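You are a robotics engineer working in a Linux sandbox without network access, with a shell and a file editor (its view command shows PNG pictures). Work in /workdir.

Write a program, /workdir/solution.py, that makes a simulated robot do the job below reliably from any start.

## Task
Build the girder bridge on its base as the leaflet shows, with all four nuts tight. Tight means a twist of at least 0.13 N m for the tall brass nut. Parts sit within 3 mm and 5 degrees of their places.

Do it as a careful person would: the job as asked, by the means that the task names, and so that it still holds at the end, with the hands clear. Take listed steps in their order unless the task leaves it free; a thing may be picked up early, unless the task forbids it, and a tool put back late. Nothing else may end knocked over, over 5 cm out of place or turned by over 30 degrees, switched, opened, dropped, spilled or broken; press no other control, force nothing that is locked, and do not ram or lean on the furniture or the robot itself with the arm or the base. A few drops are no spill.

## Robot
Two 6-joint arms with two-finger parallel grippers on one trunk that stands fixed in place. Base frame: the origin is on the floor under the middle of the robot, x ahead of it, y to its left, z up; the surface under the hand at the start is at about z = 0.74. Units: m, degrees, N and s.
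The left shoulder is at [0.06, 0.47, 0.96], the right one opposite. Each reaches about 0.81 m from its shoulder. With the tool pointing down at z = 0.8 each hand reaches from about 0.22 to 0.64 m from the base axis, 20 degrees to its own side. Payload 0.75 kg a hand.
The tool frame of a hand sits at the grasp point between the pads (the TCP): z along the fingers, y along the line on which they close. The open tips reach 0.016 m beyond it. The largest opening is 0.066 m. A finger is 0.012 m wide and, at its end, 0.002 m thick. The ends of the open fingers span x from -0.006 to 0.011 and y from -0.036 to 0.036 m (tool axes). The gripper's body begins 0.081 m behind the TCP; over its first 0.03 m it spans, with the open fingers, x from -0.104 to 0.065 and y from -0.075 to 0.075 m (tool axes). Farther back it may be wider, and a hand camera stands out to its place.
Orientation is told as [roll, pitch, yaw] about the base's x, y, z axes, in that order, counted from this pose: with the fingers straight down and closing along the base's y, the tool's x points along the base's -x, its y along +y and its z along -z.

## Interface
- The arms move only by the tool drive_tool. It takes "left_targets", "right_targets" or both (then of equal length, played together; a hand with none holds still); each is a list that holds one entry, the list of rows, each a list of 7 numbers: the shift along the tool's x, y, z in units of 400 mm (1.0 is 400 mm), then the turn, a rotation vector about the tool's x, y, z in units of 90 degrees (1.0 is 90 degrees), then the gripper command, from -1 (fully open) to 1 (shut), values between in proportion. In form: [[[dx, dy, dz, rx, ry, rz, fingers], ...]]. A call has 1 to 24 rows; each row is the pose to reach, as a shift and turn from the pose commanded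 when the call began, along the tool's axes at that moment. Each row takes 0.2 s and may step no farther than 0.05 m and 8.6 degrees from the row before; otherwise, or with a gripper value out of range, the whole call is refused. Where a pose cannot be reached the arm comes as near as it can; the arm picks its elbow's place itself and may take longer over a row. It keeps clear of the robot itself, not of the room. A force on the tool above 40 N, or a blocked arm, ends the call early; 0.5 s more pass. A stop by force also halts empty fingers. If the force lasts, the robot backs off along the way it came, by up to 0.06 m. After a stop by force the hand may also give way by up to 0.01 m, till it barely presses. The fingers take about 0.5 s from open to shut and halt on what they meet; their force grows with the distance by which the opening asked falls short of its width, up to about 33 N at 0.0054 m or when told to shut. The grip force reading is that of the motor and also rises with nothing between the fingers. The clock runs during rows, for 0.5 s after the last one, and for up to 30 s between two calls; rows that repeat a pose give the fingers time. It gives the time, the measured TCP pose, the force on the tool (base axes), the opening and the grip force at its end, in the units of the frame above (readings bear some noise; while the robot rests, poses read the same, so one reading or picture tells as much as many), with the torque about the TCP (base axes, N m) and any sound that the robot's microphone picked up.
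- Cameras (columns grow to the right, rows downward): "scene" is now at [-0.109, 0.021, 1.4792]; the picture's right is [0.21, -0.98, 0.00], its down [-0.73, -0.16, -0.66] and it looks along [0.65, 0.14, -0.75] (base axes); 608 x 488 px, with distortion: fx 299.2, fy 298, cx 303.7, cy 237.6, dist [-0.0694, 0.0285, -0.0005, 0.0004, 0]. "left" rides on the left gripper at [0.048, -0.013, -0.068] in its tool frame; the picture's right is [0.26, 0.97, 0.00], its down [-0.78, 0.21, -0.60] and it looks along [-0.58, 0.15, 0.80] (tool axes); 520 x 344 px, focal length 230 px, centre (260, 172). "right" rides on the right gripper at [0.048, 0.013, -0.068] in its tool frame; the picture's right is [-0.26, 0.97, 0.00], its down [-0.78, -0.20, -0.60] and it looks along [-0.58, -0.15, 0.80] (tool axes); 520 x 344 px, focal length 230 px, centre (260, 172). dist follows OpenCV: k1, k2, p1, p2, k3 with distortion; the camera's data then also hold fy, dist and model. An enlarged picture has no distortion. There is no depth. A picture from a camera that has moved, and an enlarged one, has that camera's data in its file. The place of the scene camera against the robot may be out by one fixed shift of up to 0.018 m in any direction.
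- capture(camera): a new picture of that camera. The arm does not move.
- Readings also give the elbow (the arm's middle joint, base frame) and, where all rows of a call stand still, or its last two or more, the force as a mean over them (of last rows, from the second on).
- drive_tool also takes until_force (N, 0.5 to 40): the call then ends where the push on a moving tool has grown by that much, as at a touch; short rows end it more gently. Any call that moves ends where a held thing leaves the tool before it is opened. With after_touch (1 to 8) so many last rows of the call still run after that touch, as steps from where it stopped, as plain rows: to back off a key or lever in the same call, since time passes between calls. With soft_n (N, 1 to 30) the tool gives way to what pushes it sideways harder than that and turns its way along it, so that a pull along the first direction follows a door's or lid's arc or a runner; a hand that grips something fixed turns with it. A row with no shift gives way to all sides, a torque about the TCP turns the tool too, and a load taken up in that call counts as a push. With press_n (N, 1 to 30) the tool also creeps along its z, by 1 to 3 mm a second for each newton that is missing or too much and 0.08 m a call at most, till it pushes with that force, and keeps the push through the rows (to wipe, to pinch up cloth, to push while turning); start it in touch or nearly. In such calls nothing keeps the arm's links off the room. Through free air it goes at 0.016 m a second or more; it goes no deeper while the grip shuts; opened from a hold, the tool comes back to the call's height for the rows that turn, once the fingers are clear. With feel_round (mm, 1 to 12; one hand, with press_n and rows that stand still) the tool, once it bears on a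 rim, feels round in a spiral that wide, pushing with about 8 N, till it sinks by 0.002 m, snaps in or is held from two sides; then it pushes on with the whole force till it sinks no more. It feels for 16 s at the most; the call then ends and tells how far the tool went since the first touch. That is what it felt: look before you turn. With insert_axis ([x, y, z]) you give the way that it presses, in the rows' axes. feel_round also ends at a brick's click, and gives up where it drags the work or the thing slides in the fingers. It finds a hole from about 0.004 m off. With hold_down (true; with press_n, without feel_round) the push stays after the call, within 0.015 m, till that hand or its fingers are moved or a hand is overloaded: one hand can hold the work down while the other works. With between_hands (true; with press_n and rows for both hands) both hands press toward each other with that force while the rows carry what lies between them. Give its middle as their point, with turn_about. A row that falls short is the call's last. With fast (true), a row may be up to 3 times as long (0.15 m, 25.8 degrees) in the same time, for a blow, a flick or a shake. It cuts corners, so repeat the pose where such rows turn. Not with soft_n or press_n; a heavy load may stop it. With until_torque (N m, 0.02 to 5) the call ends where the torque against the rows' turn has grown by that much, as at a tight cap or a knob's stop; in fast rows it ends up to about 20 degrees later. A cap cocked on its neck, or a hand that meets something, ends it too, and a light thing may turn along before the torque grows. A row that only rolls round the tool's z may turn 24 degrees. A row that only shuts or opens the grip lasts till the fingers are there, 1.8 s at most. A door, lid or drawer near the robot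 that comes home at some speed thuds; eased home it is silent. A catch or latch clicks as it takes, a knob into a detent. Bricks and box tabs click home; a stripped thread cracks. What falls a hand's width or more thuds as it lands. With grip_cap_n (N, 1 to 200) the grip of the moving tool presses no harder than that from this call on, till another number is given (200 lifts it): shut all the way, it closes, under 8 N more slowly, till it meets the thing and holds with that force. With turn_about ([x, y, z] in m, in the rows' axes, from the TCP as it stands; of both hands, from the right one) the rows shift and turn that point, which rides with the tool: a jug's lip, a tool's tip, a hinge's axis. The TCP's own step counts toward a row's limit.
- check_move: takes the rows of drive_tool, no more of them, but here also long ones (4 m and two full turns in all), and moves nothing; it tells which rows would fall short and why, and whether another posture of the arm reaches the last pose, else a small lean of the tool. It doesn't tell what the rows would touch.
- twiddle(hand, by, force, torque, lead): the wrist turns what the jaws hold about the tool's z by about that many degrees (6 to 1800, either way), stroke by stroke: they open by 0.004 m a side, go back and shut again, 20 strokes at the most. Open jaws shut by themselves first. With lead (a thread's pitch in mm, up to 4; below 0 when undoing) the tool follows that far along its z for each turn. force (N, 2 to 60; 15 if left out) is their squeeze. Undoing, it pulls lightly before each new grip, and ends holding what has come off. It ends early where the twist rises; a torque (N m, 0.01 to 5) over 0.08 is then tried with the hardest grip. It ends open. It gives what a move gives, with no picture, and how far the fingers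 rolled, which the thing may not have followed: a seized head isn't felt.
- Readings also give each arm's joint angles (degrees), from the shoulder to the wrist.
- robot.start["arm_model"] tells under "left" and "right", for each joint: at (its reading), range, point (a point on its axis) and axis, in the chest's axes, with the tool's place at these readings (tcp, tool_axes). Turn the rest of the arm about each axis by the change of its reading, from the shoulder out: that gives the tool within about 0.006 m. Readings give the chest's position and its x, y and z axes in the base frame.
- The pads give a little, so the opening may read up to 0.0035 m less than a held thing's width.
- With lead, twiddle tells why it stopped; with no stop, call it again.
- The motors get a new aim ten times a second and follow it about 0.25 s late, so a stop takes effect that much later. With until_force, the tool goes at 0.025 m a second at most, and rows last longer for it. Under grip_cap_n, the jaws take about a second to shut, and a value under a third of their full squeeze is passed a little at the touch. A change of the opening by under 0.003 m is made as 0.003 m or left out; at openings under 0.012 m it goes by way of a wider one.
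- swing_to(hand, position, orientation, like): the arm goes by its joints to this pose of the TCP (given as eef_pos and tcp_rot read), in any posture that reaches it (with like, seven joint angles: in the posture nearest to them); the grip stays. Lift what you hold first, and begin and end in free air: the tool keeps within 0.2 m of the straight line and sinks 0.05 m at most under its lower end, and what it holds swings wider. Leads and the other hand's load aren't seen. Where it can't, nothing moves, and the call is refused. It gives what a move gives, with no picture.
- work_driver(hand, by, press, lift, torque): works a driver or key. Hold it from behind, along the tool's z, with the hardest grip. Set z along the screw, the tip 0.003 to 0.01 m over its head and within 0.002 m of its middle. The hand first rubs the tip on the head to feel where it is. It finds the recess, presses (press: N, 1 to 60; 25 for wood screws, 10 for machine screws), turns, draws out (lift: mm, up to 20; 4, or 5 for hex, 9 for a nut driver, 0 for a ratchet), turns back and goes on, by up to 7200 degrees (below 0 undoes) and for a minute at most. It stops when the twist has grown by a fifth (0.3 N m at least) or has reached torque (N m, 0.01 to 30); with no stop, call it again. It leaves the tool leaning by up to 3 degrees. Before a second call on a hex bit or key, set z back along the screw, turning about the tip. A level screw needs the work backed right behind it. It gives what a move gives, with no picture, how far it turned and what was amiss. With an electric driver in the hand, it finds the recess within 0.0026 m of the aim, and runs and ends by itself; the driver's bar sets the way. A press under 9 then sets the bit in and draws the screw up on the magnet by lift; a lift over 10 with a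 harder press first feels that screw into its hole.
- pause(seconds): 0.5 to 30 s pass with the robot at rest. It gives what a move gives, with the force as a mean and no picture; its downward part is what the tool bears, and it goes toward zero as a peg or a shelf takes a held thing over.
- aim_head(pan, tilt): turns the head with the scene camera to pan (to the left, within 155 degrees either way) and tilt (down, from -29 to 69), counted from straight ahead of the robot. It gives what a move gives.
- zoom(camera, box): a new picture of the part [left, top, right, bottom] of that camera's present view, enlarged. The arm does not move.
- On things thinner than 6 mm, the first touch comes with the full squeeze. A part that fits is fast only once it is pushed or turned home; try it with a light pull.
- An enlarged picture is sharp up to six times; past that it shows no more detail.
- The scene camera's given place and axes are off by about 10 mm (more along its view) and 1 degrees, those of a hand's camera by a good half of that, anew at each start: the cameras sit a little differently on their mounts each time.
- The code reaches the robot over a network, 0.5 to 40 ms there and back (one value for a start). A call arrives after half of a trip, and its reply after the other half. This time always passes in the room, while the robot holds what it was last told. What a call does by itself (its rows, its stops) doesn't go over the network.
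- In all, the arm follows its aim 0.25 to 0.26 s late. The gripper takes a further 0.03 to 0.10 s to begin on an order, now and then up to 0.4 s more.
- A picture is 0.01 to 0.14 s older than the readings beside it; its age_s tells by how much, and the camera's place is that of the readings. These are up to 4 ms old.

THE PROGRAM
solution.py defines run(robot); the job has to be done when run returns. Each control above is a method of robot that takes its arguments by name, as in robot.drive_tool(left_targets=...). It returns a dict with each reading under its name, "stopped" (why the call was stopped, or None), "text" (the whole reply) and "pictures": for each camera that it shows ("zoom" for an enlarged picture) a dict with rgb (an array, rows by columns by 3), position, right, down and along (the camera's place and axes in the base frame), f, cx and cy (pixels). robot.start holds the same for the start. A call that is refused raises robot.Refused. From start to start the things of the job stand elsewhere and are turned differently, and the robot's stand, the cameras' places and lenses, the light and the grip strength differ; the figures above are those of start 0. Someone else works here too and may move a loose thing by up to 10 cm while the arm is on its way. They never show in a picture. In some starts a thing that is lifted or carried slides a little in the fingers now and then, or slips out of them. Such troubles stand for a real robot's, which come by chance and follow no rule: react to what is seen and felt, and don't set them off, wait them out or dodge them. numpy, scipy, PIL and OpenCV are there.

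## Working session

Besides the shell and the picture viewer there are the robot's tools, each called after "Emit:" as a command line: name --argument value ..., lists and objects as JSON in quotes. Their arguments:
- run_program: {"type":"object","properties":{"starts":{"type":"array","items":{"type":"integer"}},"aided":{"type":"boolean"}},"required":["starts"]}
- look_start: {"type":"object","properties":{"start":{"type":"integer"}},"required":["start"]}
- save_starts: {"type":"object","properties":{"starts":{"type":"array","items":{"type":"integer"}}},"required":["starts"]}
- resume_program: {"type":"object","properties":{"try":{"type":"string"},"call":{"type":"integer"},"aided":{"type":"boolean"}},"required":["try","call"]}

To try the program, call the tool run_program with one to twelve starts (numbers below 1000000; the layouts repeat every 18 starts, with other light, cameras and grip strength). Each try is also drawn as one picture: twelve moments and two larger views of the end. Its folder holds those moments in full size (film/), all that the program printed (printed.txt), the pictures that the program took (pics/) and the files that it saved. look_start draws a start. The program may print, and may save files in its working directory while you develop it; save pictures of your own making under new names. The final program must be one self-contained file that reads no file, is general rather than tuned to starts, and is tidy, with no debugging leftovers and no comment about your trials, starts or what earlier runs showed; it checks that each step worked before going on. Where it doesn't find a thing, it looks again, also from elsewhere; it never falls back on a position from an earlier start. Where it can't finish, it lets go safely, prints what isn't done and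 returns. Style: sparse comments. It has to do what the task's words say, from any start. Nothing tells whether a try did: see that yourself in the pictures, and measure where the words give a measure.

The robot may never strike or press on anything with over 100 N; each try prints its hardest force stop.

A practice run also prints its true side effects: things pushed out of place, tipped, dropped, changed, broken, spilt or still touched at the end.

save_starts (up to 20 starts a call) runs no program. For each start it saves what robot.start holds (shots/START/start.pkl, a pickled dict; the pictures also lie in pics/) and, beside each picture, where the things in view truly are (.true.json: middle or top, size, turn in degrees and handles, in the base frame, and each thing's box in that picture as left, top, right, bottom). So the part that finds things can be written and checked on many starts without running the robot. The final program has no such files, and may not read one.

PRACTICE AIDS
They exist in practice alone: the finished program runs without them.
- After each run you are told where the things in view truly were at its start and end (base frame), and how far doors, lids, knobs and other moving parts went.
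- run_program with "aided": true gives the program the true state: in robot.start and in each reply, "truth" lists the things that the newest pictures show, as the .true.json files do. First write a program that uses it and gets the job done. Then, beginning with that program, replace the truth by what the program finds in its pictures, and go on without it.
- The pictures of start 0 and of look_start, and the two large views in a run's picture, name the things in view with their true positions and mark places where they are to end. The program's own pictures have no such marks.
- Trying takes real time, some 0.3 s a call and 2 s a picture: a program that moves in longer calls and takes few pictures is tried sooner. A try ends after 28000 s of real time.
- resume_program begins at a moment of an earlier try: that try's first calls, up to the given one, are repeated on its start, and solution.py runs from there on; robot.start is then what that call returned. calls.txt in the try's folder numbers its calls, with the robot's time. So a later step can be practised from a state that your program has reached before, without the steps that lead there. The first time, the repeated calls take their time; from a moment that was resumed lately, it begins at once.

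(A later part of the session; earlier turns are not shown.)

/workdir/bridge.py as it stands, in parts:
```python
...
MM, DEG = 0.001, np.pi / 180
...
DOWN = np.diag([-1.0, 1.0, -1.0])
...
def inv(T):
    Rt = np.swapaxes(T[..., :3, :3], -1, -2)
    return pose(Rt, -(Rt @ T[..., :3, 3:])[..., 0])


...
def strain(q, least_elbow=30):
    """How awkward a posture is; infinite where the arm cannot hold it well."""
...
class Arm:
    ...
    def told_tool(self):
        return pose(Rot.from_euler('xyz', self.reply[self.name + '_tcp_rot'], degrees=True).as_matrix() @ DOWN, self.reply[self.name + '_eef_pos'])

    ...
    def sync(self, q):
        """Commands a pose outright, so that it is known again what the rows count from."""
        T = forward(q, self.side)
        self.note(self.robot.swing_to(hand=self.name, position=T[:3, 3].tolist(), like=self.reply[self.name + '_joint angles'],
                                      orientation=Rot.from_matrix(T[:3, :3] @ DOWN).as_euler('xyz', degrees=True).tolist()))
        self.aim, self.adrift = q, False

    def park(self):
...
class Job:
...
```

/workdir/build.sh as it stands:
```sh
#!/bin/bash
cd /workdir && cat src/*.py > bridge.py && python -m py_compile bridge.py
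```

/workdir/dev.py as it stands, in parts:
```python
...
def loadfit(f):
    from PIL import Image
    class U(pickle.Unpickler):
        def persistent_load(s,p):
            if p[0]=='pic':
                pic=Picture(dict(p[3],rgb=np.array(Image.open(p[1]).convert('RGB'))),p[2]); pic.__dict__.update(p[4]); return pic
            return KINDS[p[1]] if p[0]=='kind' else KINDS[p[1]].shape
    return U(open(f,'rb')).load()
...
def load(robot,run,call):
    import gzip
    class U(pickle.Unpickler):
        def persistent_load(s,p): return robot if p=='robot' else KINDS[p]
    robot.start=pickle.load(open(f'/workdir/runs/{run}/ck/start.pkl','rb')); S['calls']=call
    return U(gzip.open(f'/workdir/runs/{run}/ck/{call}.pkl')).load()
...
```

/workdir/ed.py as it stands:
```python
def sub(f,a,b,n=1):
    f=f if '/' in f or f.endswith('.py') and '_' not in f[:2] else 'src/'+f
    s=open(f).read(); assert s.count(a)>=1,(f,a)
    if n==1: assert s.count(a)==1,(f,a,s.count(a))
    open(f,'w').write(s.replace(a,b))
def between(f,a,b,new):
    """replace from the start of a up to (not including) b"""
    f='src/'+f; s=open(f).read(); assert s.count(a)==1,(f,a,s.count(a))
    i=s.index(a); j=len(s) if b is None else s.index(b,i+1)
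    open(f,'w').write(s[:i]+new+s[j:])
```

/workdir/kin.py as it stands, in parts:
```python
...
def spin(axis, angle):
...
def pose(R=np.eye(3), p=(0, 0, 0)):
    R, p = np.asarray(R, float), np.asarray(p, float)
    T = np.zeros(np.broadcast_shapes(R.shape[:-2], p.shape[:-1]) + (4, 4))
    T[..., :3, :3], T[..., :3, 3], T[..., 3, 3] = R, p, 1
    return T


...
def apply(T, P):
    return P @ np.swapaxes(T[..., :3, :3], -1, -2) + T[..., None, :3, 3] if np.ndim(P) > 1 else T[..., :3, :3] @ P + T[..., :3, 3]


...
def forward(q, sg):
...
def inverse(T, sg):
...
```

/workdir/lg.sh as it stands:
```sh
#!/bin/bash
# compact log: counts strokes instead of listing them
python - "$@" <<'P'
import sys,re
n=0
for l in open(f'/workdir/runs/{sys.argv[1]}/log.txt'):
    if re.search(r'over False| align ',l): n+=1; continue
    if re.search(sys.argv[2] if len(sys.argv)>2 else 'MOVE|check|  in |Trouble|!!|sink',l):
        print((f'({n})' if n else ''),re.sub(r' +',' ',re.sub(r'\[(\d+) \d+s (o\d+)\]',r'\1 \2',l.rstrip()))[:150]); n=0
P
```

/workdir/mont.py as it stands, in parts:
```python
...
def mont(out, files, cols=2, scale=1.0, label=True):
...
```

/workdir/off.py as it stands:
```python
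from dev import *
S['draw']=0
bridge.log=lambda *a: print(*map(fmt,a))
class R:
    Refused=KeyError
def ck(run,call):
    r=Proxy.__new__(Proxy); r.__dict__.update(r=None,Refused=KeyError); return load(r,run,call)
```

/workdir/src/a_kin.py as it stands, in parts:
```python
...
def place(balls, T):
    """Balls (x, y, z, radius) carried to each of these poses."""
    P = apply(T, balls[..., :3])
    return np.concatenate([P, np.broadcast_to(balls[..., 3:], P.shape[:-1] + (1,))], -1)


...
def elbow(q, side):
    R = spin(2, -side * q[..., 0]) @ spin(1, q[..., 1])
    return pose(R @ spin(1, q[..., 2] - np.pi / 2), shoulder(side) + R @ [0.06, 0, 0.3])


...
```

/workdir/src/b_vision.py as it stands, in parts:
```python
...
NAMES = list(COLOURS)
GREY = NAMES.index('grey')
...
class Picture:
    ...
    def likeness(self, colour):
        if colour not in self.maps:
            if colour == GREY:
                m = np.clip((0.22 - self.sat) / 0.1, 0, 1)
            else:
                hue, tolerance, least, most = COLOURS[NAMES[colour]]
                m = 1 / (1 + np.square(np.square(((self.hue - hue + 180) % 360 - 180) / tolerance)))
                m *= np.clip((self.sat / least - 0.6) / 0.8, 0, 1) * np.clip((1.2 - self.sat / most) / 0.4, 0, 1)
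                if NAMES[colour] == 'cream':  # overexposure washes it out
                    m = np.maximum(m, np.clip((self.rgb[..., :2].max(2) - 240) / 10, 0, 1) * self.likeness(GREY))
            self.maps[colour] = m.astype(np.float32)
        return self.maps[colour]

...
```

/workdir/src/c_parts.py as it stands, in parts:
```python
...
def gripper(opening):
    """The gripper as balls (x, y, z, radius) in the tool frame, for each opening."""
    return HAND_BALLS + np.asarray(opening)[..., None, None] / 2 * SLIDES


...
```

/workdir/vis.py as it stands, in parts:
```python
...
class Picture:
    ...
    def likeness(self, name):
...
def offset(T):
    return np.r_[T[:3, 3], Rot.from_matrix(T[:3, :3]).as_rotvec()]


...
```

```bash
cd /workdir && ./lg.sh 036_start14 'MOVE|TROUBLE|slide|survey|locate|PUSH' | sed -n '1,8p;22,60p' | cut -c1-135
```

```text
 14 o0 survey [568.4 41.4] -85.94 missing [0, 0, 0, 0, 0, 0]
 80 o0 MOVE pier l lean -8 pad [ 0.3 0. 19.8] c 0.1=0.0+0.0 drop 0 [563. 444.1]->[523.2 140. 755.6] SEAT
 84 o1 locate pier 0.00 [0. 0. 0. 0. 0. 0.]
 84 o1 TROUBLE the pier is not where it was ridge.py", line 1513, in grasp
 97 o1 survey [568.4 41.4] -85.94 missing [0, 0, 0, 0, 0, 0]
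 97 o1 MOVE pier l lean -22 pad [ 0.8 0. 21.3] c 0.8=0.0+0.0 drop 0 [623.3 266.5]->[599.2 145.4 755.6] SEAT
 100 o2 locate pier 0.99 [-0.4 0.7 1. 0.1 0.1 -0. ]
(5) 137 o13 MOVE pier l lean -15 pad [ 0.5 0. 20.6] c 1.0=0.0+0.7 drop 0 [547.8 339.3]->[523.2 140.1 755.6] SEAT
 285 o60 locate girder 1.00 [-0.6 -0.4 1.1 0. 0.2 -0. ]
(1) 287 o61 locate girder 1.00 [ 0. -0.1 0.1 0. 0.2 0. ]
(4) 319 o72 MOVE girder l lean -30 pad [ 0.4 0.2 16.6] c 9.5=0.4+0.6 drop 0 [497.6 239.5]->[ 400. -120. 740.]
 323 o73 locate girder 0.78 [-0.7 -0.5 0.7 -0.1 0. -0.1]
(1) 325 o74 locate girder 0.79 [-0.4 0.1 0.1 -0.1 0. 0.1]
(1) 339 o77 locate girder 0.82 [ 2.3 2.7 0.5 -0. -0. 0.9]
 339 o77 MOVE girder r lean -30 pad [-12. 0. 6.] c 2.2=0.4+0.1 drop 0 [ 400.1 -115.2]->[573.7 -59.3 781.1] SEAT
 343 o78 locate girder 0.46 [ 0.1 -0.5 -0.1 0. 0. 0.1]
 343 o78 TROUBLE the girder is not where it was ridge.py", line 1513, in grasp
 356 o78 survey [566.4 42.1] -86.06 missing [0, 0, 0, 0, 0, 0]
 356 o78 MOVE girder r lean 30 pad [12. 0. 6.] c 3.8=1.0+1.2 drop 0 [ 400. -115.3]->[573.4 -59.2 781.1] SEAT
 359 o79 locate girder 1.00 [ 0.2 -0. 1.1 0. 0. -0. ]
(1) 361 o80 locate girder 1.00 [-0. -0.5 -0.2 -0. 0. 0. ]
(4) 399 o93 MOVE deck l lean -30 pad [-15. 0. 5.5] c 2.8=0.3+0.5 drop 0 [429.1 25.7]->[566.6 42.2 793.1] SEAT
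 404 o94 locate deck 0.97 [ 0.3 -0.8 0.9 -0. 0.1 -0.1]
(1) 406 o95 locate deck 0.98 [ 0.3 -0.2 -0.1 -0. 0.1 0. ]
(12) 463 o116 slide [-180. -10.] MOVE deck l lean -38 pad [0. 0. 6.2] c 2.6=0.3+0.0 drop 0 [566.5 42.1]->[386.5 32.1 793.1] ['truss']
 463 o116 MOVE truss l lean 0 pad [ 0. 0. 43.] c 0.7=0.0+0.0 drop 0 [336.3 9.8]->[385. 220. 740.]
 466 o117 locate truss 0.94 [-0.3 -0.9 1.5 0.1 0.1 -0.1]
(1) 468 o118 locate truss 0.91 [-0.1 0. -0.1 0.1 0.1 0. ]
(1) 482 o121 locate truss 0.94 [-0.2 0.3 0. 0. 0. 0.2]
 482 o121 slide [-180. -10.] MOVE deck l lean -38 pad [0. 0. 6.2] c 2.6=0.2+0.0 drop 0 [566.5 42.1]->[386.5 32.1 793.1] []
(2) 514 o124 MOVE truss l lean 0 pad [ 0. 0. 43.] c 0.0=0.0+0.0 drop 0 [297.6 -18.4]->[350.5 26.9 793.1] SEAT
 517 o125 locate truss 0.95 [ 0.1 -0.8 1.9 0.1 0.1 -0. ]
(1) 519 o126 locate truss 0.95 [-0. -0.1 0.1 0.2 0. 0. ]
(4) 554 o139 MOVE truss l lean -8 pad [ 0. 0. 43.8] c 0.2=0.1+0.0 drop 0 [386.8 221.1]->[426.1 35.5 793.1] SEAT
 557 o140 locate truss 0.97 [ 0.2 -0.2 -0. -0.1 -0. 0. ]
(4) 592 o153 MOVE tie l lean 0 pad [0. 0. 3.] c 0.1=0.0+0.1 drop 0 [417.9 312.9]->[377.2 132.1 845.1] SEAT
 595 o154 locate tie 1.00 [-0.4 -0.2 1.1 0.1 0. 0.1]
(1) 597 o155 locate tie 0.98 [-0.2 -0.1 -0.1 0. 0. -0. ]
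(2) 625 o166 MOVE tie l lean 0 pad [0. 0. 3.] c 0.1=0.0+0.1 drop 0 [485.7 409.5]->[384.9 64.8 845.1] SEAT
 628 o167 locate tie 0.98 [-1.1 0.2 1.1 0.1 0. -0.1]
(1) 630 o168 locate tie 0.97 [ 0.1 0.1 -0.4 0.1 0. 0. ]
(1) 632 o169 locate tie 0.98 [-0.2 0. 0.3 0. 0. 0. ]
(3) 656 o178 MOVE tie l lean 8 pad [0. 0. 3.8] c 0.5=0.1+0.3 drop 0 [282.2 298.9]->[392.5 -2.7 845.1] SEAT
 659 o179 locate tie 1.00 [-1.1 -2. 1.2 -0. 0. -0.1]
(1) 661 o180 locate tie 1.00 [ 0.3 0.4 0.2 -0. 0. -0. ]
(4) 691 o191 MOVE tie l lean 45 pad [12. 0. 7.2] c 5.4=1.5+0.7 drop 0 [306.4 407.7]->[400.1 -70.3 845. ] SEAT
 695 o192 locate tie 0.99 [-1.5 -0.7 1.5 0. 0. 0.1]
```

```bash
cd /workdir && ./lg.sh 036_start14 'MOVE|TROUBLE|slide|PUSH|check|twist|set down' | awk '{n=($1 ~ /^\(/)?$2:$1; if(n>800 && n<1080 || n>1500) print}' | cut -c1-135; awk '{n=substr($1,2)+0; if(n>=870 && n<=903) print}' runs/036_start14/log.txt | sed -E 's/\[([0-9]+) [0-9]+s (o[0-9]+)\]/\1 \2/; s/ +/ /g' | cut -c1-150
```

```text
(4) 829 o233 twist 7.58 269.12 False 0.14 0.00 [ 0 1 3 -2 -4 -2 -1 -2 3]
 835 o237 check 0.97 [ -0.3 -0.1 6.2 0.8 -0.3 -29.2]
 835 o237 MOVE nut r lean -15 pad [0.3 0. 4.1] c 8.0=0.0+0.0 drop 0 [ 627.1 -218.6]->[295. -20. 740.]
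(4) 857 o245 set down 1.96 [ 1.2 -0.6 1.5 0.1 -0.1 0.5]
 860 o248 MOVE nut l lean 0 pad [-2.5 0. 2.5] c 2.4=1.5+0.9 drop 7 [296.5 -19.4]->[339.8 127.1 847.1] SEAT
(8) 903 o361 TROUBLE a pose is out of reach dge.py", line 1628, in line_up
 922 o362 set down 2.16 [-1. 0.6 1.7 -0. -0.1 -0. ]
 925 o365 MOVE nut l lean 0 pad [-2.5 0. 2.5] c 1.2=0.0+1.2 drop 7 [280.1 161.4]->[415.5 135.6 846.6] SEAT
(9) 963 o478 TROUBLE a pose is out of reach dge.py", line 1628, in line_up
 980 o478 set down 2.23 [-0.8 0.5 1.7 -0.1 -0. 0.1]
 983 o481 MOVE nut l lean 0 pad [-2.5 0. 2.5] c 6.3=2.7+3.6 drop 7 [280.3 161.1]->[339.7 127.1 846.6] SEAT
(4) 1004 o522 TROUBLE a pose is out of reach dge.py", line 1628, in line_up
 1020 o522 set down 0.46 [-3.3 2.9 0.1 0.4 0.6 0.3]
 1023 o525 MOVE nut l lean 15 pad [-0.3 0. 4.1] c 8.5=0.2+0.1 drop 0 [376.8 203. ]->[385. 220. 740.]
(1) 1038 o530 set down 1.47 [ 1. 2. 1. 0.1 -0.3 0.4]
 1041 o533 MOVE nut l lean 0 pad [-2.5 0. 2.5] c 3.9=0.0+3.9 drop 7 [385.1 222. ]->[415.4 135.7 846.6] SEAT
(3) 1510 o1100 set down 1.87 [ 0.9 0.5 1.4 0.1 -0.5 -0. ]
 1513 o1103 MOVE nut l lean 0 pad [0. 0. 2.5] c 29.3=2.8+0.0 drop 0 [281.1 159.8]->[280. 160. 740.]
(3) 1531 o1110 set down 2.06 [ 1.2 1.1 1.6 0. -0.6 -0.2]
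 1534 o1113 MOVE nut l lean 0 pad [0. 0. 2.5] c 29.3=2.8+0.0 drop 0 [281.5 159.8]->[280. 160. 740.]
(3) 1552 o1120 set down 1.87 [ 1.2 0.7 1.4 -0.1 -0.6 0. ]
 1555 o1123 MOVE nut l lean 0 pad [0. 0. 2.5] c 29.3=2.8+0.0 drop 0 [281.6 159.6]->[280. 160. 740.]
(2) 1571 o1129 set down 1.77 [-1.6 -0.2 1.3 0. 0.1 0.1]
 1572 o1129 TROUBLE the left arm was stopped: stopped in row 1 (left hand): the force on the tool passed its limit at 40 N (the reading
 1587 o1129 MOVE nut l lean 0 pad [-2.5 0. 2.5] c 34.0=11.5+22.5 drop 7 [279.1 162.4]->[339.5 126.9 846.6] SEAT
(14) 1645 o1332 TROUBLE the left hand does not settle over the pins e.py", line 1748, in start_nut
 1661 o1332 set down 0.86 [-1. 0.1 0.4 -0. 0.1 0.2]
 1664 o1335 MOVE nut l lean 15 pad [-0.3 0. 4.1] c 29.9=0.0+0.1 drop 0 [475.9 159. ]->[460. 180. 740.]
(4) 1683 o1343 set down 0.99 [-0.3 1.5 0.5 0.1 0. 0.4]
 1686 o1346 MOVE nut l lean 0 pad [-2.5 0. 2.5] c 25.4=0.2+25.2 drop 7 [458.7 181.3]->[339. 127.1 846.6] SEAT
(6) 1714 o1406 TROUBLE a pose is out of reach dge.py", line 1628, in line_up
 1730 o1406 set down -0.92 [-2.7 2.2 -1.3 0.3 0.4 0.2]
 1733 o1409 MOVE nut l lean 15 pad [-0.3 0. 4.1] c 32.5=0.2+0.1 drop 0 [393.5 201.6]->[385. 220. 740.]
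(3) 1752 o1416 set down 1.31 [0. 1.8 0.9 0.5 0.1 0.1]
 1755 o1419 MOVE nut l lean 0 pad [-2.5 0. 2.5] c 30.6=2.7+27.9 drop 7 [383.8 221.7]->[339.3 127. 846.6] SEAT
(5) 1809 o1513 twist 4.67 273.00 False 0.13 0.00 [-1 -3 0 -1 3 5 -8 -8 -8]
 1815 o1517 check 0.47 [ -3.1 2.4 -2.2 -0.4 -0.5 -68. ]
 1815 o1517 TROUBLE the nut is not to be seen in its place ridge.py", line 1781, in twist
870 o252 width 12.10 13.00 32.90
873 o253 inspect 0 0.90 82.00 [ 0. 0.1 -0. -0.5 0.3 -0.3] hand [ 0.8 0.4 0.4 -0. -0. -0. ] 12.10
878 o254 base 4 0.79 [-0. -0. 0. -0. 0. -0.] hand [-0.7 -0.5 1.6 0.6 1. 0.1]
878 o271 inspect 16 0.48 19.50 [ 0.6 -0.1 -0.5 -0.1 -5.5 0.1] hand [-0.1 -0.1 -0.1 -0. 0. 0. ] 12.10
879 o271 over False 1.75 1.27 0.13 [ 0.2 -1.7] [0.2, -0.5, -0.2, 0.0, -0.2, -0.2] 95.67
880 o271 over False 0.67 0.96 0.07 [ 0.7 -0. ] [0.3, -0.5, 0.0, 0.0, -0.2, -0.2] 95.99
883 o272 base 4 0.76 [-0. -0. 0. -0. 0. 0.] hand [-0.8 -0.1 2.3 1. 1.1 0.2]
883 o289 inspect 16 0.66 21.00 [ -2.3 -0.1 6.3 0.8 -28.3 0.4] hand [ 0. -0. -0. -0. -0. 0.] 12.10
883 o289 over True 4.24 -5.13 27.96 [4.2 0.1] [0.3, -0.5, 0.0, 0.0, -0.2, -0.2] 96.08
884 o289 over False 1.42 0.55 0.27 [0.9 1.1] [0.4, -0.3, -0.1, -0.0, -0.2, -0.2] 116.33
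885 o289 over False 1.15 -2.02 0.23 [0.8 0.9] [0.3, -0.3, -0.1, 0.1, -0.2, -0.3] 116.37
888 o290 base 4 0.76 [-0. -0. 0. -0. 0. 0.] hand [-0.2 -0.6 0.6 0.1 -0.1 -0.1]
888 o307 inspect 16 0.66 28.00 [-0.3 0.1 0.6 -1.4 -1.9 -0.6] hand [-0.2 0.1 -0.1 -0. 0. 0. ] 12.10
888 o307 over True 1.35 -0.90 4.10 [0.7 1.2] [0.3, -0.3, -0.1, 0.1, -0.2, -0.3] 116.38
889 o307 over False 0.97 0.61 0.16 [-0.9 0.2] [0.4, -0.3, -0.1, 0.1, -0.2, -0.2] 119.50
892 o308 base 4 0.78 [-0. -0. 0. -0. 0. 0.] hand [-1. -0.6 1. 0.1 0.3 -0.2]
892 o325 inspect 16 0.71 28.50 [ 0.1 0. -0.3 0.1 0.9 0.8] hand [-0.1 0.1 0. -0. -0. 0. ] 12.10
892 o325 over True 1.40 0.68 1.73 [-1.4 0.1] [0.4, -0.3, -0.1, 0.1, -0.2, -0.2] 119.48
893 o325 over False 1.19 -1.33 0.45 [1.2 0.3] [0.3, -0.3, -0.1, -0.0, -0.2, -0.1] 118.72
896 o326 base 4 0.77 [-0. -0. 0. -0. 0. 0.] hand [-0.5 -0.9 0.9 0.1 -0. -0.1]
896 o343 inspect 16 0.66 27.00 [ 0.2 -0.1 -0.3 0.8 0.1 -0.2] hand [-0. 0. -0. 0. 0. 0.] 12.10
896 o343 over True 1.04 -0.33 0.79 [1. 0.3] [0.3, -0.3, -0.1, -0.0, -0.2, -0.1] 118.81
902 o344 base 4 0.78 [ 0.1 0.1 0. -0. 0. 0. ] hand [-0.8 -0.4 0.9 0.3 0.4 0.1]
902 o361 inspect 16 0.81 73.50 [-1.8 -0.1 -6.5 -0.4 34.4 -0. ] hand [-0.1 -0.1 -0.1 -0. 0. 0. ] 12.10
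902 o361 in 1.71 2.41 12.41 34.91
903 o361 TROUBLE a pose is out of reach dge.py", line 1628, in line_up
903 o361 CHECKPOINT cpu 188.30
```

```bash
cd /workdir && cat mont.py; python - <<'E'
import cv2
from mont import mont
ims=[cv2.imread(f'runs/036_start14/o/{n}.jpg') for n in (253,255,273,345)]
print([i.shape for i in ims])
mont('v/a.png',ims,2,0.7)
E
```

```text
import sys, cv2, numpy as np
def mont(out, files, cols=2, scale=1.0, label=True):
    ims=[cv2.imread(f) if isinstance(f,str) else f for f in files]
    ims=[cv2.resize(i,None,fx=scale,fy=scale,interpolation=cv2.INTER_AREA if scale<1 else cv2.INTER_CUBIC) for i in ims]
    h=max(i.shape[0] for i in ims); w=max(i.shape[1] for i in ims)
    rows=(len(ims)+cols-1)//cols
    M=np.zeros((h*rows,w*cols,3),np.uint8)
    for k,i in enumerate(ims):
        y,x=(k//cols)*h,(k%cols)*w
        M[y:y+i.shape[0],x:x+i.shape[1]]=i
        if label and isinstance(files[k],str):
            cv2.putText(M,'/'.join(files[k].split('/')[-3::2])[-28:],(x+3,y+12),0,0.4,(0,255,255),1)
    cv2.imwrite(out,M)
if __name__=='__main__':
    mont(sys.argv[1], sys.argv[4:], int(sys.argv[2]), float(sys.argv[3]))
[(486, 1128, 3), (486, 1128, 3), (486, 1128, 3), (486, 1128, 3)]
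```

View /workdir/v/a.png

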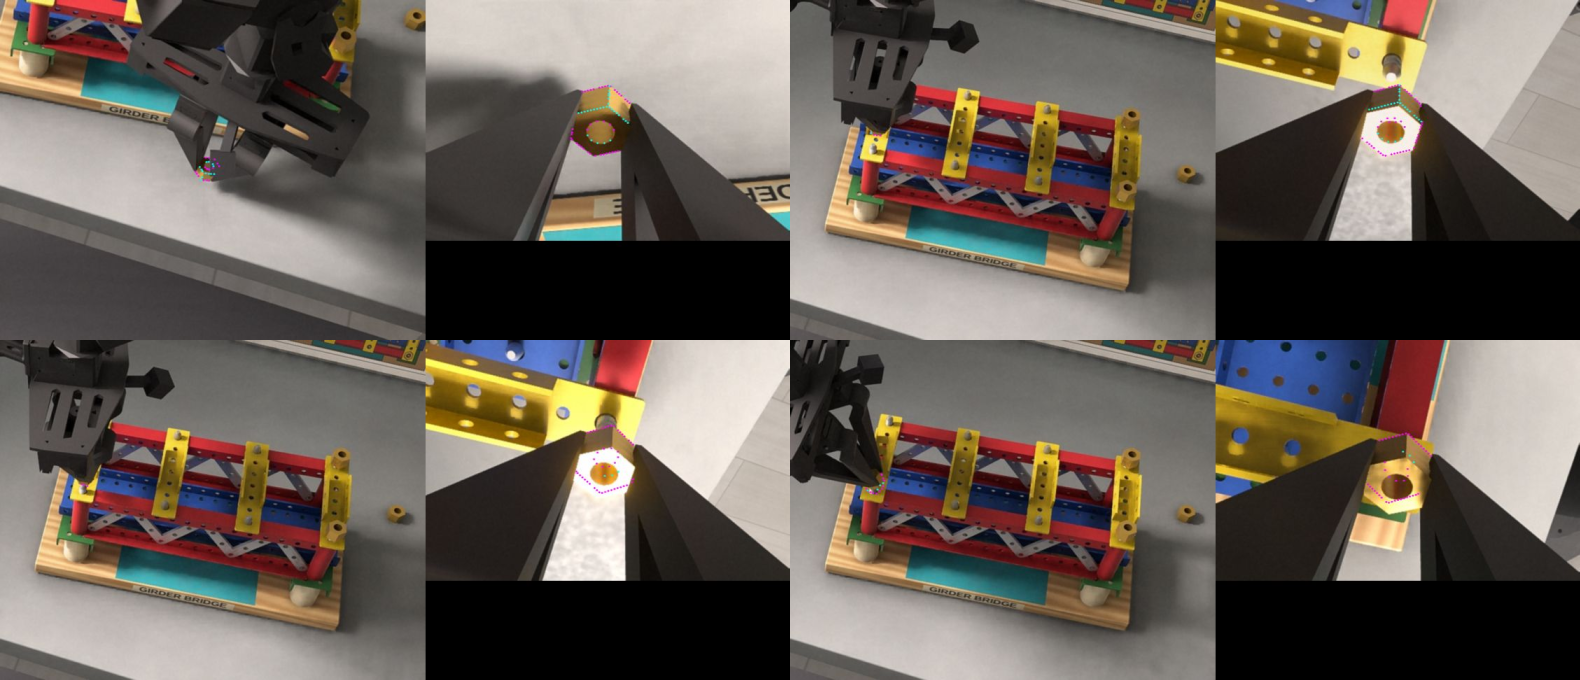

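```bash
cd /workdir && cat t23.py; python - <<'E'
from off import *
v,b,sc,p,fr,se=loadfit('runs/036_start14/o/273.pkl')
pic=v[1][0]; 
for y in range(105,240,6): print(y,pic.rgb[y,236].astype(int),f'{pic.hue[y,236]:.0f} {pic.sat[y,236]:.2f} {pic.likeness(NAMES.index("brass"))[y,236]:.2f}',end=' | ')
E
```

```text
from dev import *
import re,sys
S['draw']=0
run=sys.argv[1]
for l in open(f'runs/{run}/log.txt'):
    m=re.search(r'o(\d+)\]  inspect (\d+) ([\d.]+)',l)
    if not m: continue
    k=int(m[1])-int(m[2])
    if len(sys.argv)>2 and str(k) not in sys.argv[2:]: continue
    views,bodies,screens,poses,free,search=loadfit(f'runs/{run}/o/{k}.pkl')
    part,=bodies
    out=[]
    for n,(pivot,x,z) in enumerate(SLIPS):
        f=fit(views,bodies,screens,{'slip': pose(spin(1, pivot * DEG), (x * MM, 0, z * MM)), 'hand': np.eye(4)},free,(5, 3, 2, 1, 0.6) if n else (3, 2, 1.5, 1, 0.6))
        out.append((f.merit,f.share[part],offset(f.poses['slip'])))
    print(k,part.kind.name,'first',fmt(out[0][0]),fmt(out[0][1]),fmt(out[0][2]))
    far=[o for o in out if np.linalg.norm((o[2]-out[0][2])*[1e3,1e3,1e3,20,20,20])>2]
    for o in sorted(far,key=lambda o:-o[0])[:2]: print('      ',*map(fmt,o))
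105 [254 254 128] -32 0.49 0.29 | 111 [254 254 128] -32 0.49 0.30 | 117 [254 254 128] -32 0.49 0.30 | 123 [254 254 129] -32 0.48 0.29 | 129 [240 236 143] -31 0.35 0.30 | 135 [117  89  61] -5 0.37 0.79 | 141 [119  92  62] -7 0.37 0.85 | 147 [114  88  55] -9 0.42 0.96 | 153 [123  93  55] -10 0.48 0.98 | 159 [165 145 114] -10 0.20 0.17 | 165 [254 254 254] 175 0.05 0.00 | 171 [254 254 254] 174 0.05 0.00 | 177 [254 254 254] 173 0.05 0.00 | 183 [245 238 214] -33 0.05 0.00 | 189 [204 147  72] -12 0.65 1.00 | 195 [218 174 119] -9 0.36 0.89 | 201 [254 254 254] 175 0.05 0.00 | 207 [254 254 254] 174 0.05 0.00 | 213 [254 254 254] 174 0.05 0.00 | 219 [254 254 246] -168 0.03 0.00 | 225 [252 234 210] -7 0.08 0.00 | 231 [244 229 216] 11 0.03 0.00 | 237 [238 227 217] 35 0.01 0.00 | 
```

```bash
cd /workdir && cat > e1.py <<'E'
from ed import *
sub('b_vision.py',"""                m = 1 / (1 + np.square(np.square(((self.hue - hue + 180) % 360 - 180) / tolerance)))
                m *= np.clip((self.sat / least - 0.6) / 0.8, 0, 1) * np.clip((1.2 - self.sat / most) / 0.4, 0, 1)
                if NAMES[colour] == 'cream':  # overexposure washes it out
                    m = np.maximum(m, np.clip((self.rgb[..., :2].max(2) - 240) / 10, 0, 1) * self.likeness(GREY))
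""","""                right_hue = 1 / (1 + np.square(np.square(((self.hue - hue + 180) % 360 - 180) / tolerance)))
                m = right_hue * np.clip((self.sat / least - 0.6) / 0.8, 0, 1) * np.clip((1.2 - self.sat / most) / 0.4, 0, 1)
                washed_out = self.likeness(GREY) if NAMES[colour] == 'cream' else 0.45 * np.maximum(right_hue, self.likeness(GREY))
                m = np.maximum(m, np.clip((self.rgb.max(2) - 241) / 10, 0, 1) * washed_out)
""")
E
python e1.py && ./build.sh && python t23.py 036_start14 255 273 345 && for s in 9 10 11 12 13 14 15 16 17 1; do echo -n "$s: "; awk '/MOVE/{k=$5} /inspect/{n[k]++; if($5>0) m[k]++; if($6<0.7) l[k]++} END{for(k in n) printf "%s %d/%d/%d  ",k,n[k],m[k],l[k]; print ""}' runs/036_start$s/log.txt; done
```

```text
255 nut first 82.00 1.00 [ 0.3 -0.1 -0.5  0.1 -0.6  0.4]
       22.50 0.65 [ -1.1   0.2   5.4   0.6 -28.4  -0.3]
       21.00 0.66 [ 0.  -0.2 -1.2 -0.  20.5  1.1]
273 nut first 80.00 0.98 [-0.  -0.1 -0.3  0.4  4.9  0.3]
       24.00 0.71 [-0.1 -0.1 -1.1 -1.  25.2  1.1]
       20.50 0.67 [-0.2 -0.1 -1.  -1.  25.3  1.2]
345 nut first 18.00 0.58 [-0.1  0.   0.1 -0.3 -0.6 -0.2]
       87.50 0.95 [-1.8 -0.1 -6.5 -0.4 34.4 -0.1]
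       87.50 0.95 [-1.8 -0.1 -6.5 -0.4 34.4 -0.1]
9: nut 22/5/0  pier 26/0/0  tie 22/0/0  truss 13/0/0  deck 4/0/0  girder 12/0/0  
10: nut 22/2/0  pier 22/0/0  tie 23/0/0  truss 14/0/0  deck 4/0/0  girder 16/0/0  
11: nut 23/2/0  pier 21/1/0  tie 23/0/0  truss 18/3/0  deck 6/0/0  girder 13/1/0  
12: nut 21/1/0  pier 22/1/0  tie 24/1/0  truss 10/0/0  deck 5/0/0  girder 13/1/0  
13: nut 21/1/0  pier 22/0/0  tie 20/0/0  truss 11/0/0  deck 4/0/0  girder 14/0/0  
14: nut 107/58/49  pier 23/0/0  tie 20/0/0  truss 14/0/0  deck 10/0/0  girder 13/0/0  
15: nut 21/3/0  pier 25/0/0  tie 25/0/0  truss 10/0/0  deck 4/0/0  girder 10/1/0  
16: nut 25/2/2  pier 24/0/0  tie 19/0/0  truss 14/0/0  deck 4/0/0  girder 13/2/0  
17: pier 24/0/0  tie 14/1/1  truss 10/0/0  deck 5/1/0  girder 12/0/0  
1: nut 21/4/0  pier 26/2/0  tie 24/0/0  truss 13/1/0  deck 4/0/0  girder 13/1/0  
```

```bash
cd /workdir && sed -n '1569,1575p' runs/036_start14/calls.txt | cut -c1-200; cat > seg.sh <<'E'
#!/bin/bash
# seg.sh RUN FROM TO [regex]
awk -v a=$2 -v b=$3 '{n=substr($1,2)+0; if(n>=a && n<=b) print}' /workdir/runs/$1/log.txt | grep -E "${4:-.}" | grep -v CHECKPOINT | sed -E 's/\[([0-9]+) [0-9]+s (o[0-9]+)\]/\1 \2/; s/ +/ /g; s/\[[-0-9., ]*,[-0-9., ]*\]//' | cut -c1-${W:-140}
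E
chmod +x seg.sh; ./seg.sh 036_start14 1560 1572; echo; ./seg.sh 036_start16 840 1131 'MOVE|TROUBLE|!!|survey|route|found|slide' | uniq -f2 | head -50
```

```text
1569 2072.4 s zoom
1570 2074.2 s drive_tool
1571 2074.9 s drive_tool
1572 2075.7 s drive_tool
1573 2077.2 s drive_tool
1574 2078.0 s swing_to
1575 2080.9 s drive_tool
1560 o1127 locate nut 1.00 [ 0.3 -0.1 0.2 0.1 -0.1 0.2]
1560 o1127 align 1.09 [1.1 0.2 0.3 0.1 0. 0.1] 112.69
1561 o1127 down [ 1.8 -0.3 1.2 0.2 0.3 0.2] [-1.1 1.4 -1.2]
1562 o1127 width 12.10 13.00 33.50
1565 o1128 inspect 0 0.98 70.50 [-0. 0. 0.2 0.1 0. -0.1] hand [0. 0. 0. 0. 0. 0.] 12.10
1569 o1129 inspect 0 0.98 70.50 [ 0.1 -0. -0.1 -0.1 0. -0. ] hand [0. 0. 0. 0. 0. 0.] 12.10
1571 o1129 set down 1.77 [-1.6 -0.2 1.3 0. 0.1 0.1]
1572 o1129 !! drive_tool stopped in row 1 (left hand): the force on the tool passed its limit at 40 N (the readings are from after the stop)
1572 o1129 TROUBLE the left arm was stopped: stopped in row 1 (left hand): the force on the tool passed its limit at 40 N (the readings are 

854 o305 !! drive_tool None ["right hand out of reach, approached as far as the arm can: row 1 (row 1: the arm would meet the robot's body; 
854 o305 TROUBLE the right arm was stopped: out of reach ridge.py", line 986, in travel
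866 o305 survey [400.4 50.5] -98.80 missing 
878 o310 MOVE nut l lean -45 pad [0. 0. 6.7] c 8.6=0.3+0.5 drop 0 [678. 143.6]->[565. 200. 740.] 
882 o313 MOVE nut l lean -45 pad [0.7 0. 6.7] c 8.6=0.2+0.5 drop 0 [678.1 142.9]->[565. 200. 740.] 
902 o323 MOVE nut l lean 0 pad [-2.5 0. 2.5] c 0.9=0.0+0.9 drop 7 [562.7 202.4]->[378.3 156.8 846.6] SEAT
951 o354 MOVE nut r lean 45 pad [0. 0. 6.7] c 10.5=0.3+0.5 drop 0 [553.5 23.5]->[325. 120. 740.] 
967 o360 !! drive_tool None ["right hand out of reach, approached as far as the arm can: row 13 (row 13: the arm would meet the robot's body
967 o360 TROUBLE the right arm was stopped: out of reach ridge.py", line 986, in travel
979 o360 survey [400.4 50.6] -98.79 missing 
987 o364 MOVE nut r lean 45 pad [0. 0. 6.7] c 13.1=3.0+0.5 drop 0 [548.7 20.9]->[325. 120. 740.] 
1002 o370 !! drive_tool None ["right hand out of reach, approached as far as the arm can: row 13 (row 13: the arm would meet the robot's bod
1002 o370 TROUBLE the right arm was stopped: out of reach ridge.py", line 986, in travel
1014 o370 survey [400.5 50.5] -98.82 missing 
1022 o373 MOVE nut r lean 45 pad [0. 0. 6.7] c 15.8=5.7+0.5 drop 0 [552.9 24.6]->[325. 120. 740.] 
1035 o378 !! drive_tool None ["right hand out of reach, approached as far as the arm can: row 13 (row 13: the arm would meet the robot's bod
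1035 o378 TROUBLE the right arm was stopped: out of reach ridge.py", line 986, in travel
1047 o378 survey [400.5 50.5] -98.82 missing 
1053 o381 MOVE nut r lean 45 pad [0. 0. 6.7] c 18.6=8.4+0.5 drop 0 [548.3 20.3]->[325. 120. 740.] 
1071 o389 !! drive_tool None ["right hand out of reach, approached as far as the arm can: row 13 (row 13: the arm would meet the robot's bod
1071 o389 TROUBLE the right arm was stopped: out of reach ridge.py", line 986, in travel
1083 o389 survey [400.5 50.5] -98.81 missing 
1090 o392 TROUBLE there is no way to move a nut on bridge.py", line 1966, in step
1099 o392 found nut 1.68 [549.8 45.3 746.5] 0.00
1099 o392 survey [400.5 50.5] -98.82 missing 
1099 o392 TROUBLE there is no way to move a nut on bridge.py", line 1966, in step
1107 o392 found nut 1.68 [549.8 45.2 746.5] 0.00
1107 o392 survey [400.5 50.5] -98.82 missing 
1107 o392 TROUBLE there is no way to move a nut on bridge.py", line 1966, in step
1115 o392 found nut 1.67 [549.8 45.2 746.5] 0.00
1115 o392 survey [400.5 50.5] -98.82 missing 
1115 o392 TROUBLE there is no way to move a nut on bridge.py", line 1966, in step
1123 o392 found nut 1.68 [549.8 45.2 746.5] 0.00
1123 o392 survey [400.5 50.5] -98.82 missing 
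1123 o392 TROUBLE there is no way to move a nut on bridge.py", line 1966, in step
1131 o392 found nut 1.67 [549.8 45.2 746.5] 0.00
1131 o392 survey [400.5 50.5] -98.82 missing 
1131 o392 TROUBLE there is no way to move a nut on bridge.py", line 1966, in step
```

```bash
cd /workdir && grep -h '!!' runs/036_start1[26]/log.txt | cut -c1-420 | sed -n '1,3p'; cat src/a_kin.py | sed -n '60,120p'; python - <<'E'
from off import *
for run,c in (('036_start12',628),('036_start16',854),('036_start16',967),('036_start16',1002),('036_start14',1572)):
    j=ck(run,c)
    for a in j.arms:
        r=a.reply
        if not a.parked: print(run,c,a.name,r[a.name+'_eef_pos'],r[a.name+'_tcp_rot'],r[a.name+'_joint angles'],r[a.name+'_elbow'],r[a.name+'_ft_force'],'wrist',(a.told_tool()@[0,0,-0.2,1])[:3]*1e3)
E
```

```text
[628 824s o209] !! drive_tool None ["left hand out of reach, approached as far as the arm can: row 4 (row 4: the arm would meet the robot's body; short by 0.015 m and 0.0 degrees)"]
[854 1166s o305] !! drive_tool None ["right hand out of reach, approached as far as the arm can: row 1 (row 1: the arm would meet the robot's body; short by 0.014 m and 0.0 degrees)"]
[967 1335s o360] !! drive_tool None ["right hand out of reach, approached as far as the arm can: row 13 (row 13: the arm would meet the robot's body; short by 0.014 m and 0.0 degrees)"]


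def apply(T, P):
    if np.ndim(P) == 1:
        return T[..., :3, :3] @ P + T[..., :3, 3]
    return P @ np.swapaxes(T[..., :3, :3], -1, -2) + T[..., None, :3, 3]


def place(balls, T):
    """Balls (x, y, z, radius) carried to each of these poses."""
    P = apply(T, balls[..., :3])
    return np.concatenate([P, np.broadcast_to(balls[..., 3:], P.shape[:-1] + (1,))], -1)


def offset(T):
    """A pose as six numbers: shift and rotation vector."""
    return np.concatenate([T[..., :3, 3], Rot.from_matrix(T[..., :3, :3]).as_rotvec()], -1)


def nudge(d):
    return pose(Rot.from_rotvec(d[..., 3:]).as_matrix(), d[..., :3])


def sigma(shift, turn):
    """Six standard deviations, from mm and degrees."""
    return np.r_[np.broadcast_to(shift, 3) * MM, np.broadcast_to(turn, 3) * DEG]


def shoulder(side):
    return np.array([0.06, 0.47 * side, 0.96])


def elbow(q, side):
    R = spin(2, -side * q[..., 0]) @ spin(1, q[..., 1])
    return pose(R @ spin(1, q[..., 2] - np.pi / 2), shoulder(side) + R @ [0.06, 0, 0.3])


def forward(q, side):
    E = elbow(q, side)
    R = E[..., :3, :3] @ spin(0, -side * q[..., 3]) @ spin(1, q[..., 4]) @ spin(0, -side * q[..., 5]) @ FLANGE
    return pose(R, E[..., :3, 3] + FOREARM * E[..., :3, 0] + HAND * R[..., 2])


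def inverse(T, side):
    """Joint angles with the elbow up and the wrist bent down; NaN out of reach."""
    w = T[..., :3, 3] - HAND * T[..., :3, 2] - shoulder(side)
    r = np.hypot(w[..., 0], w[..., 1])
    d = np.hypot(r, w[..., 2])
    with np.errstate(invalid='ignore'):
        lift = np.arccos((UPPER_ARM ** 2 + d * d - FOREARM ** 2) / (2 * UPPER_ARM * d))
        bend = np.arccos((UPPER_ARM ** 2 + FOREARM ** 2 - d * d) / (2 * UPPER_ARM * FOREARM))
    azimuth = np.arctan2(w[..., 1], w[..., 0])
    q2 = np.pi / 2 - np.arctan2(w[..., 2], r) - lift - KINK
    q3 = np.pi + KINK - bend
    M = np.swapaxes(spin(2, azimuth) @ spin(1, q2 + q3 - np.pi / 2), -1, -2) @ T[..., :3, :3] @ FLANGE.T
    q4 = np.arctan2(M[..., 1, 0], -M[..., 2, 0])
    q5 = np.arccos(np.clip(M[..., 0, 0], -1, 1))
    q6 = np.arctan2(M[..., 0, 1], M[..., 0, 2])
    return np.stack([-side * azimuth, q2, q3, -side * q4, q5, -side * q6], -1)


036_start12 628 left [0.2892, 0.0383, 0.8305] [1.6, 39.9, -154.5] [77.0, 41.2, 0.0, 81.7, -42.0, 71.2, -59.0] [0.1147, 0.2341, 1.146] [-1.1, 2.3, 5.9] wrist [171.  -11.9 983.9]
036_start16 854 right [0.3104, 0.1287, 0.8393] [-0.4, 47.3, -148.8] [76.5, 49.8, 0.0, 66.6, -54.2, 39.7, -98.9] [0.1229, -0.2099, 1.108] [0.3, -0.4, 3.3] wrist [185.4  51.4 974.9]
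036_start16 967 right [0.3113, 0.13, 0.84] [-1.1, 48.0, -149.2] [76.4, 49.8, 0.0, 66.9, -55.3, 39.0, -97.7] [0.123, -0.21, 1.108] [0.9, 3.5, 2.5] wrist [185.6  50.6 973.8]
036_start16 1002 right [0.3143, 0.13, 0.8411] [-1.2, 48.3, -150.0] [76.3, 50.0, 0.0, 66.3, -55.6, 39.6, -97.2] [0.1228, -0.2091, 1.1071] [0.8, 2.9, 3.0] wrist [187.1  51.7 974.1]
036_start14 1572 left [0.2875, 0.1591, 0.7561] [2.6, -0.7, -64.3] [55.1, 29.2, 0.0, 113.2, -4.1, 36.6, -5.9] [0.1732, 0.3069, 1.1931] [0.0, 1.4, -2.8] wrist [278.3 157.4 955.9]
```

```bash
cd /workdir && cat > solution.py <<'E'
import sys; sys.path.insert(0,'/workdir')
from dev import *
def run(robot):
    job=Job(robot); L,R=job.arms
    R.park(); q0=inverse(pose(DOWN,(0.36,0.15,0.92)),1); L.sync(q0)
    rng=np.random.default_rng(0); out=[]
    while len(out)<420:
        w=np.array([rng.uniform(0.11,0.25),rng.uniform(-0.1,0.45),rng.uniform(0.86,1.2)])
        Rm=spin(2,rng.uniform(-3.14,3.14))@spin(1,rng.uniform(0,55)*DEG)@DOWN@spin(2,rng.uniform(-3.14,3.14))
        T=pose(Rm,w+0.2*Rm[:,2]); q=inverse(T,1)
        if not np.isfinite(strain(q,20)) or T[0,3]<0.24 or T[2,3]<0.75: continue
        way=np.linspace(q0,q,5)[1:]
        m=offset(inv(forward(q0,1))@forward(way,1)); m=np.c_[m[:,:3]/0.4,m[:,3:]/(90*DEG),-np.ones(len(m))]
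        try: r=robot.check_move(left_targets=[m.tolist()])['text']
        except robot.Refused as e: r='REF'+str(e)
        out.append((q,r))
    pickle.dump(out,open('probe.pkl','wb'))
E
```

```text
(no output)
```

Emit:
run_program --starts '[0]'

```text
start 0: the program ran to its end; ended at 6 s after 422 calls; force stops 0; side effects: none; picture: runs/037_start0/film.png
truly, at the start (base frame, m): bridge base middle [0.528, -0.025, 0.798], turned -90.0 degrees; cream pier middle [0.651, 0.213, 0.758], turned 172.0 degrees; cream pier middle [0.695, 0.276, 0.758], turned -94.0 degrees; cream pier middle [0.559, 0.312, 0.758], turned -140.0 degrees; cream pier middle [0.624, 0.13, 0.758], turned 175.0 degrees; green cross girder middle [0.527, 0.168, 0.75], turned 3.0 degrees; green cross girder middle [0.368, 0.154, 0.75], turned -14.0 degrees; blue bridge deck middle [0.413, -0.025, 0.746], turned -90.0 degrees; red side truss middle [0.352, -0.072, 0.77], turned 83.0 degrees; red side truss middle [0.284, 0.038, 0.77], turned 91.0 degrees; yellow top tie middle [0.3, 0.303, 0.746], turned -102.0 degrees; yellow top tie middle [0.406, 0.326, 0.746], turned -105.0 degrees; yellow top tie middle [0.744, 0.364, 0.746], turned 18.0 degrees; yellow top tie middle [0.351, 0.269, 0.746], turned -88.0 degrees; tall brass nut middle [0.476, -0.239, 0.745], turned 135.0 degrees; tall brass nut middle [0.542, -0.232, 0.745], turned -141.0 degrees
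truly, at the end (base frame, m): bridge base middle [0.528, -0.025, 0.798], turned -90.0 degrees; cream pier middle [0.651, 0.213, 0.758], turned 172.0 degrees; cream pier middle [0.695, 0.276, 0.758], turned -94.0 degrees; cream pier middle [0.559, 0.312, 0.758], turned -140.0 degrees; cream pier middle [0.624, 0.13, 0.758], turned 175.0 degrees; green cross girder middle [0.527, 0.168, 0.75], turned 3.0 degrees; green cross girder middle [0.368, 0.154, 0.75], turned -14.0 degrees; blue bridge deck middle [0.413, -0.025, 0.746], turned -90.0 degrees; red side truss middle [0.352, -0.072, 0.77], turned 83.0 degrees; red side truss middle [0.284, 0.038, 0.77], turned 91.0 degrees; yellow top tie middle [0.3, 0.303, 0.746], turned -102.0 degrees; yellow top tie middle [0.406, 0.326, 0.746], turned -105.0 degrees; yellow top tie middle [0.744, 0.364, 0.746], turned 18.0 degrees; yellow top tie middle [0.351, 0.269, 0.746], turned -88.0 degrees; tall brass nut middle [0.476, -0.239, 0.745], turned 135.0 degrees; tall brass nut middle [0.542, -0.232, 0.745], turned -141.0 degrees
```

```bash
cd /workdir && python - <<'E'
from off import *
import collections,re
o=pickle.load(open('runs/037_start0/probe.pkl','rb'))
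print(collections.Counter(re.sub(r'[\d.]+','#',r)[:150] for q,r in o).most_common(5))
q=np.array([a for a,r in o]); bad=np.array(['body' in r for a,r in o])
T=forward(q,1); w=apply(T,np.array([0,0,-0.2]))
b=place(gripper(OPEN),T); k=(b[...,0]-b[...,3]).argmin(1); m=b[np.arange(len(b)),k]
for i in np.flatnonzero(bad)[np.argsort(-w[bad,0])][:14]: print((w[i]*1e3).round(),(m[i]*1e3).round(),(q[i]/DEG).round())
for y0 in np.arange(-0.1,0.45,0.05):
    s=(w[:,1]>y0)&(w[:,1]<y0+0.05); print(f'{y0:.2f}',s.sum(),(s&bad).sum(),(w[s&bad,0].max(initial=0)*1e3).round(),(w[s&~bad,0].min(initial=9)*1e3).round(),'| min ball x',((m[s&bad,0]-m[s&bad,3]).max(initial=0)*1e3).round(),((m[s&~bad,0]-m[s&~bad,3]).min(initial=9)*1e3).round())
E
```

```text
[('every row is in reach', 303), ('left hand would fall short: row # (row #: joint # at its end (# is at the shoulder); short by # m and # degrees; another posture of the arm reaches th', 61), ("left hand would fall short: row # (row #: the arm would meet the robot's body; short by # m and # degrees; no clear posture reaches the last pose from", 25), ('left hand would fall short: row #, # (row #: joint # at its end (# is at the shoulder); short by # m and # degrees; another posture of the arm reaches', 16), ('left hand would fall short: row #, # (row #: joint # at its end (# is at the shoulder); short by # m and # degrees; no clear posture reaches the last ', 6)]
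[241.  69. 890.] [171. 151. 872.  28.] [  66.   45.   97.  -27.   82. -130.]
[228. 394. 988.] [168. 385. 877.  12.] [ 24.  -0. 155.  17.  19. -74.]
[228.   3. 970.] [174. -66. 904.  28.] [ 70.  43.  81.  -4.  54. -57.]
[217. 361. 976.] [167. 373. 859.  12.] [ 35.   4. 154. -26.  18. -23.]
[207. 349. 959.] [165. 281. 860.  12.] [ 40.   9. 155. 133.  33. -25.]
[204. 224. 975.] [169. 251. 855.  12.] [ 60.  15. 135. -32.  53.  32.]
[183. 292. 939.] [178. 289. 947.  40.] [ 55.  17. 149. -74.  38.  50.]
[181. 349. 934.] [176. 346. 942.  40.] [ 45.  16. 158. -97.  29.  99.]
[180. 200. 960.] [176. 195. 968.  40.] [ 66.  19. 133. -43.  58. -10.]
[177.   8. 952.] [154. -41. 857.  28.] [ 76.  42.  88. -39.  58. -38.]
[173.  23. 936.] [168.  23. 944.  40.] [ 76.  42.  92. -38.  50.  63.]
[172. -69. 969.] [167. -67. 977.  40.] [ 78.  53.  60. -33.  47.  30.]
[167. 374. 876.] [159. 373. 882.  40.] [  42.   37.  159. -139.   64.   21.]
[ 167.  378. 1034.] [ 163.  375. 1042.   40.] [ 41. -22. 161. -46.  45. -24.]
-0.10 27 1 172.0 141.0 | min ball x 127.0 94.0
-0.05 36 1 117.0 112.0 | min ball x 71.0 65.0
0.00 50 5 228.0 171.0 | min ball x 146.0 112.0
0.05 40 3 241.0 121.0 | min ball x 143.0 74.0
0.10 49 1 157.0 117.0 | min ball x 111.0 60.0
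0.15 45 1 180.0 116.0 | min ball x 136.0 69.0
0.20 27 2 204.0 123.0 | min ball x 157.0 76.0
0.25 44 5 183.0 121.0 | min ball x 138.0 75.0
0.30 36 3 207.0 111.0 | min ball x 153.0 63.0
0.35 37 4 228.0 152.0 | min ball x 156.0 77.0
0.40 29 0 0.0 127.0 | min ball x 0.0 80.0
```

```bash
cd /workdir && python - <<'E'
from off import *
o=pickle.load(open('runs/037_start0/probe.pkl','rb'))
o=[(a,r) for a,r in o if 'body' in r or 'every' in r]
q=np.array([a for a,r in o]); bad=np.array(['body' in r for a,r in o])
T=forward(q,1); b=place(gripper(OPEN),T)
E=elbow(q,1); f=place(np.array([(x,0,0,0.03) for x in (0.1,0.15,0.2,0.25)]),E)
res=[]
for X in np.arange(0.09,0.17,0.01):
  for Z in np.arange(0.84,1.0,0.01):
    d=(np.hypot(np.maximum(b[...,0]-X,0),np.maximum(b[...,2]-Z,0))-b[...,3]).min(1)
    res.append(((d[~bad]<d[bad].max()).sum(),round(X,2),round(Z,2),round(d[bad].max()*1e3)))
print(sorted(res)[:8]); 
X,Z=0.15,0.92
d=(np.hypot(np.maximum(b[...,0]-X,0),np.maximum(b[...,2]-Z,0))-b[...,3]); k=d.argmin(1); d=d.min(1)
for i in np.flatnonzero(bad)[np.argsort(-d[bad])][:8]: print(round(d[i]*1e3),(b[i,k[i]]*1e3).round(),(q[i]/DEG).round())
print(np.sort(d[~bad])[[0,5,10,20,40,60]]*1e3)
for qq,s in (([77.0, 41.2, 81.7, -42.0, 71.2, -59.0],1),([76.5, 49.8,66.6, -54.2, 39.7, -98.9],-1)):
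    bb=place(gripper(OPEN),forward(np.array(qq)*DEG,s)); dd=np.hypot(np.maximum(bb[...,0]-X,0),np.maximum(bb[...,2]-Z,0))-bb[...,3]; print(dd.min()*1e3,bb[dd.argmin()]*1e3)
E
```

```text
[(np.int64(15), np.float64(0.16), np.float64(0.91), -3), (np.int64(17), np.float64(0.13), np.float64(0.9), 27), (np.int64(17), np.float64(0.14), np.float64(0.9), 17), (np.int64(17), np.float64(0.15), np.float64(0.9), 9), (np.int64(19), np.float64(0.1), np.float64(0.89), 57), (np.int64(19), np.float64(0.11), np.float64(0.89), 49), (np.int64(19), np.float64(0.12), np.float64(0.89), 40), (np.int64(19), np.float64(0.15), np.float64(0.91), 7)]
7 [169. 251. 855.  12.] [ 60.  15. 135. -32.  53.  32.]
6 [168. 385. 877.  12.] [ 24.  -0. 155.  17.  19. -74.]
5 [167. 373. 859.  12.] [ 35.   4. 154. -26.  18. -23.]
3 [165. 281. 860.  12.] [ 40.   9. 155. 133.  33. -25.]
1 [163. 270. 855.  12.] [ 66.  19. 133. -43.  58. -10.]
1 [ 163. -117.  851.   12.] [ 78.  53.  60. -33.  47.  30.]
-1 [178. 289. 947.  40.] [ 55.  17. 149. -74.  38.  50.]
-4 [174. -66. 904.  28.] [ 70.  43.  81.  -4.  54. -57.]
[-31.3 -16.   -6.1   5.5  15.8  23.1]
-28.0 [145.6 -26.  878.1  28. ]
-6.181693104840933 [171.8  44.2 866.3  28. ]
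```

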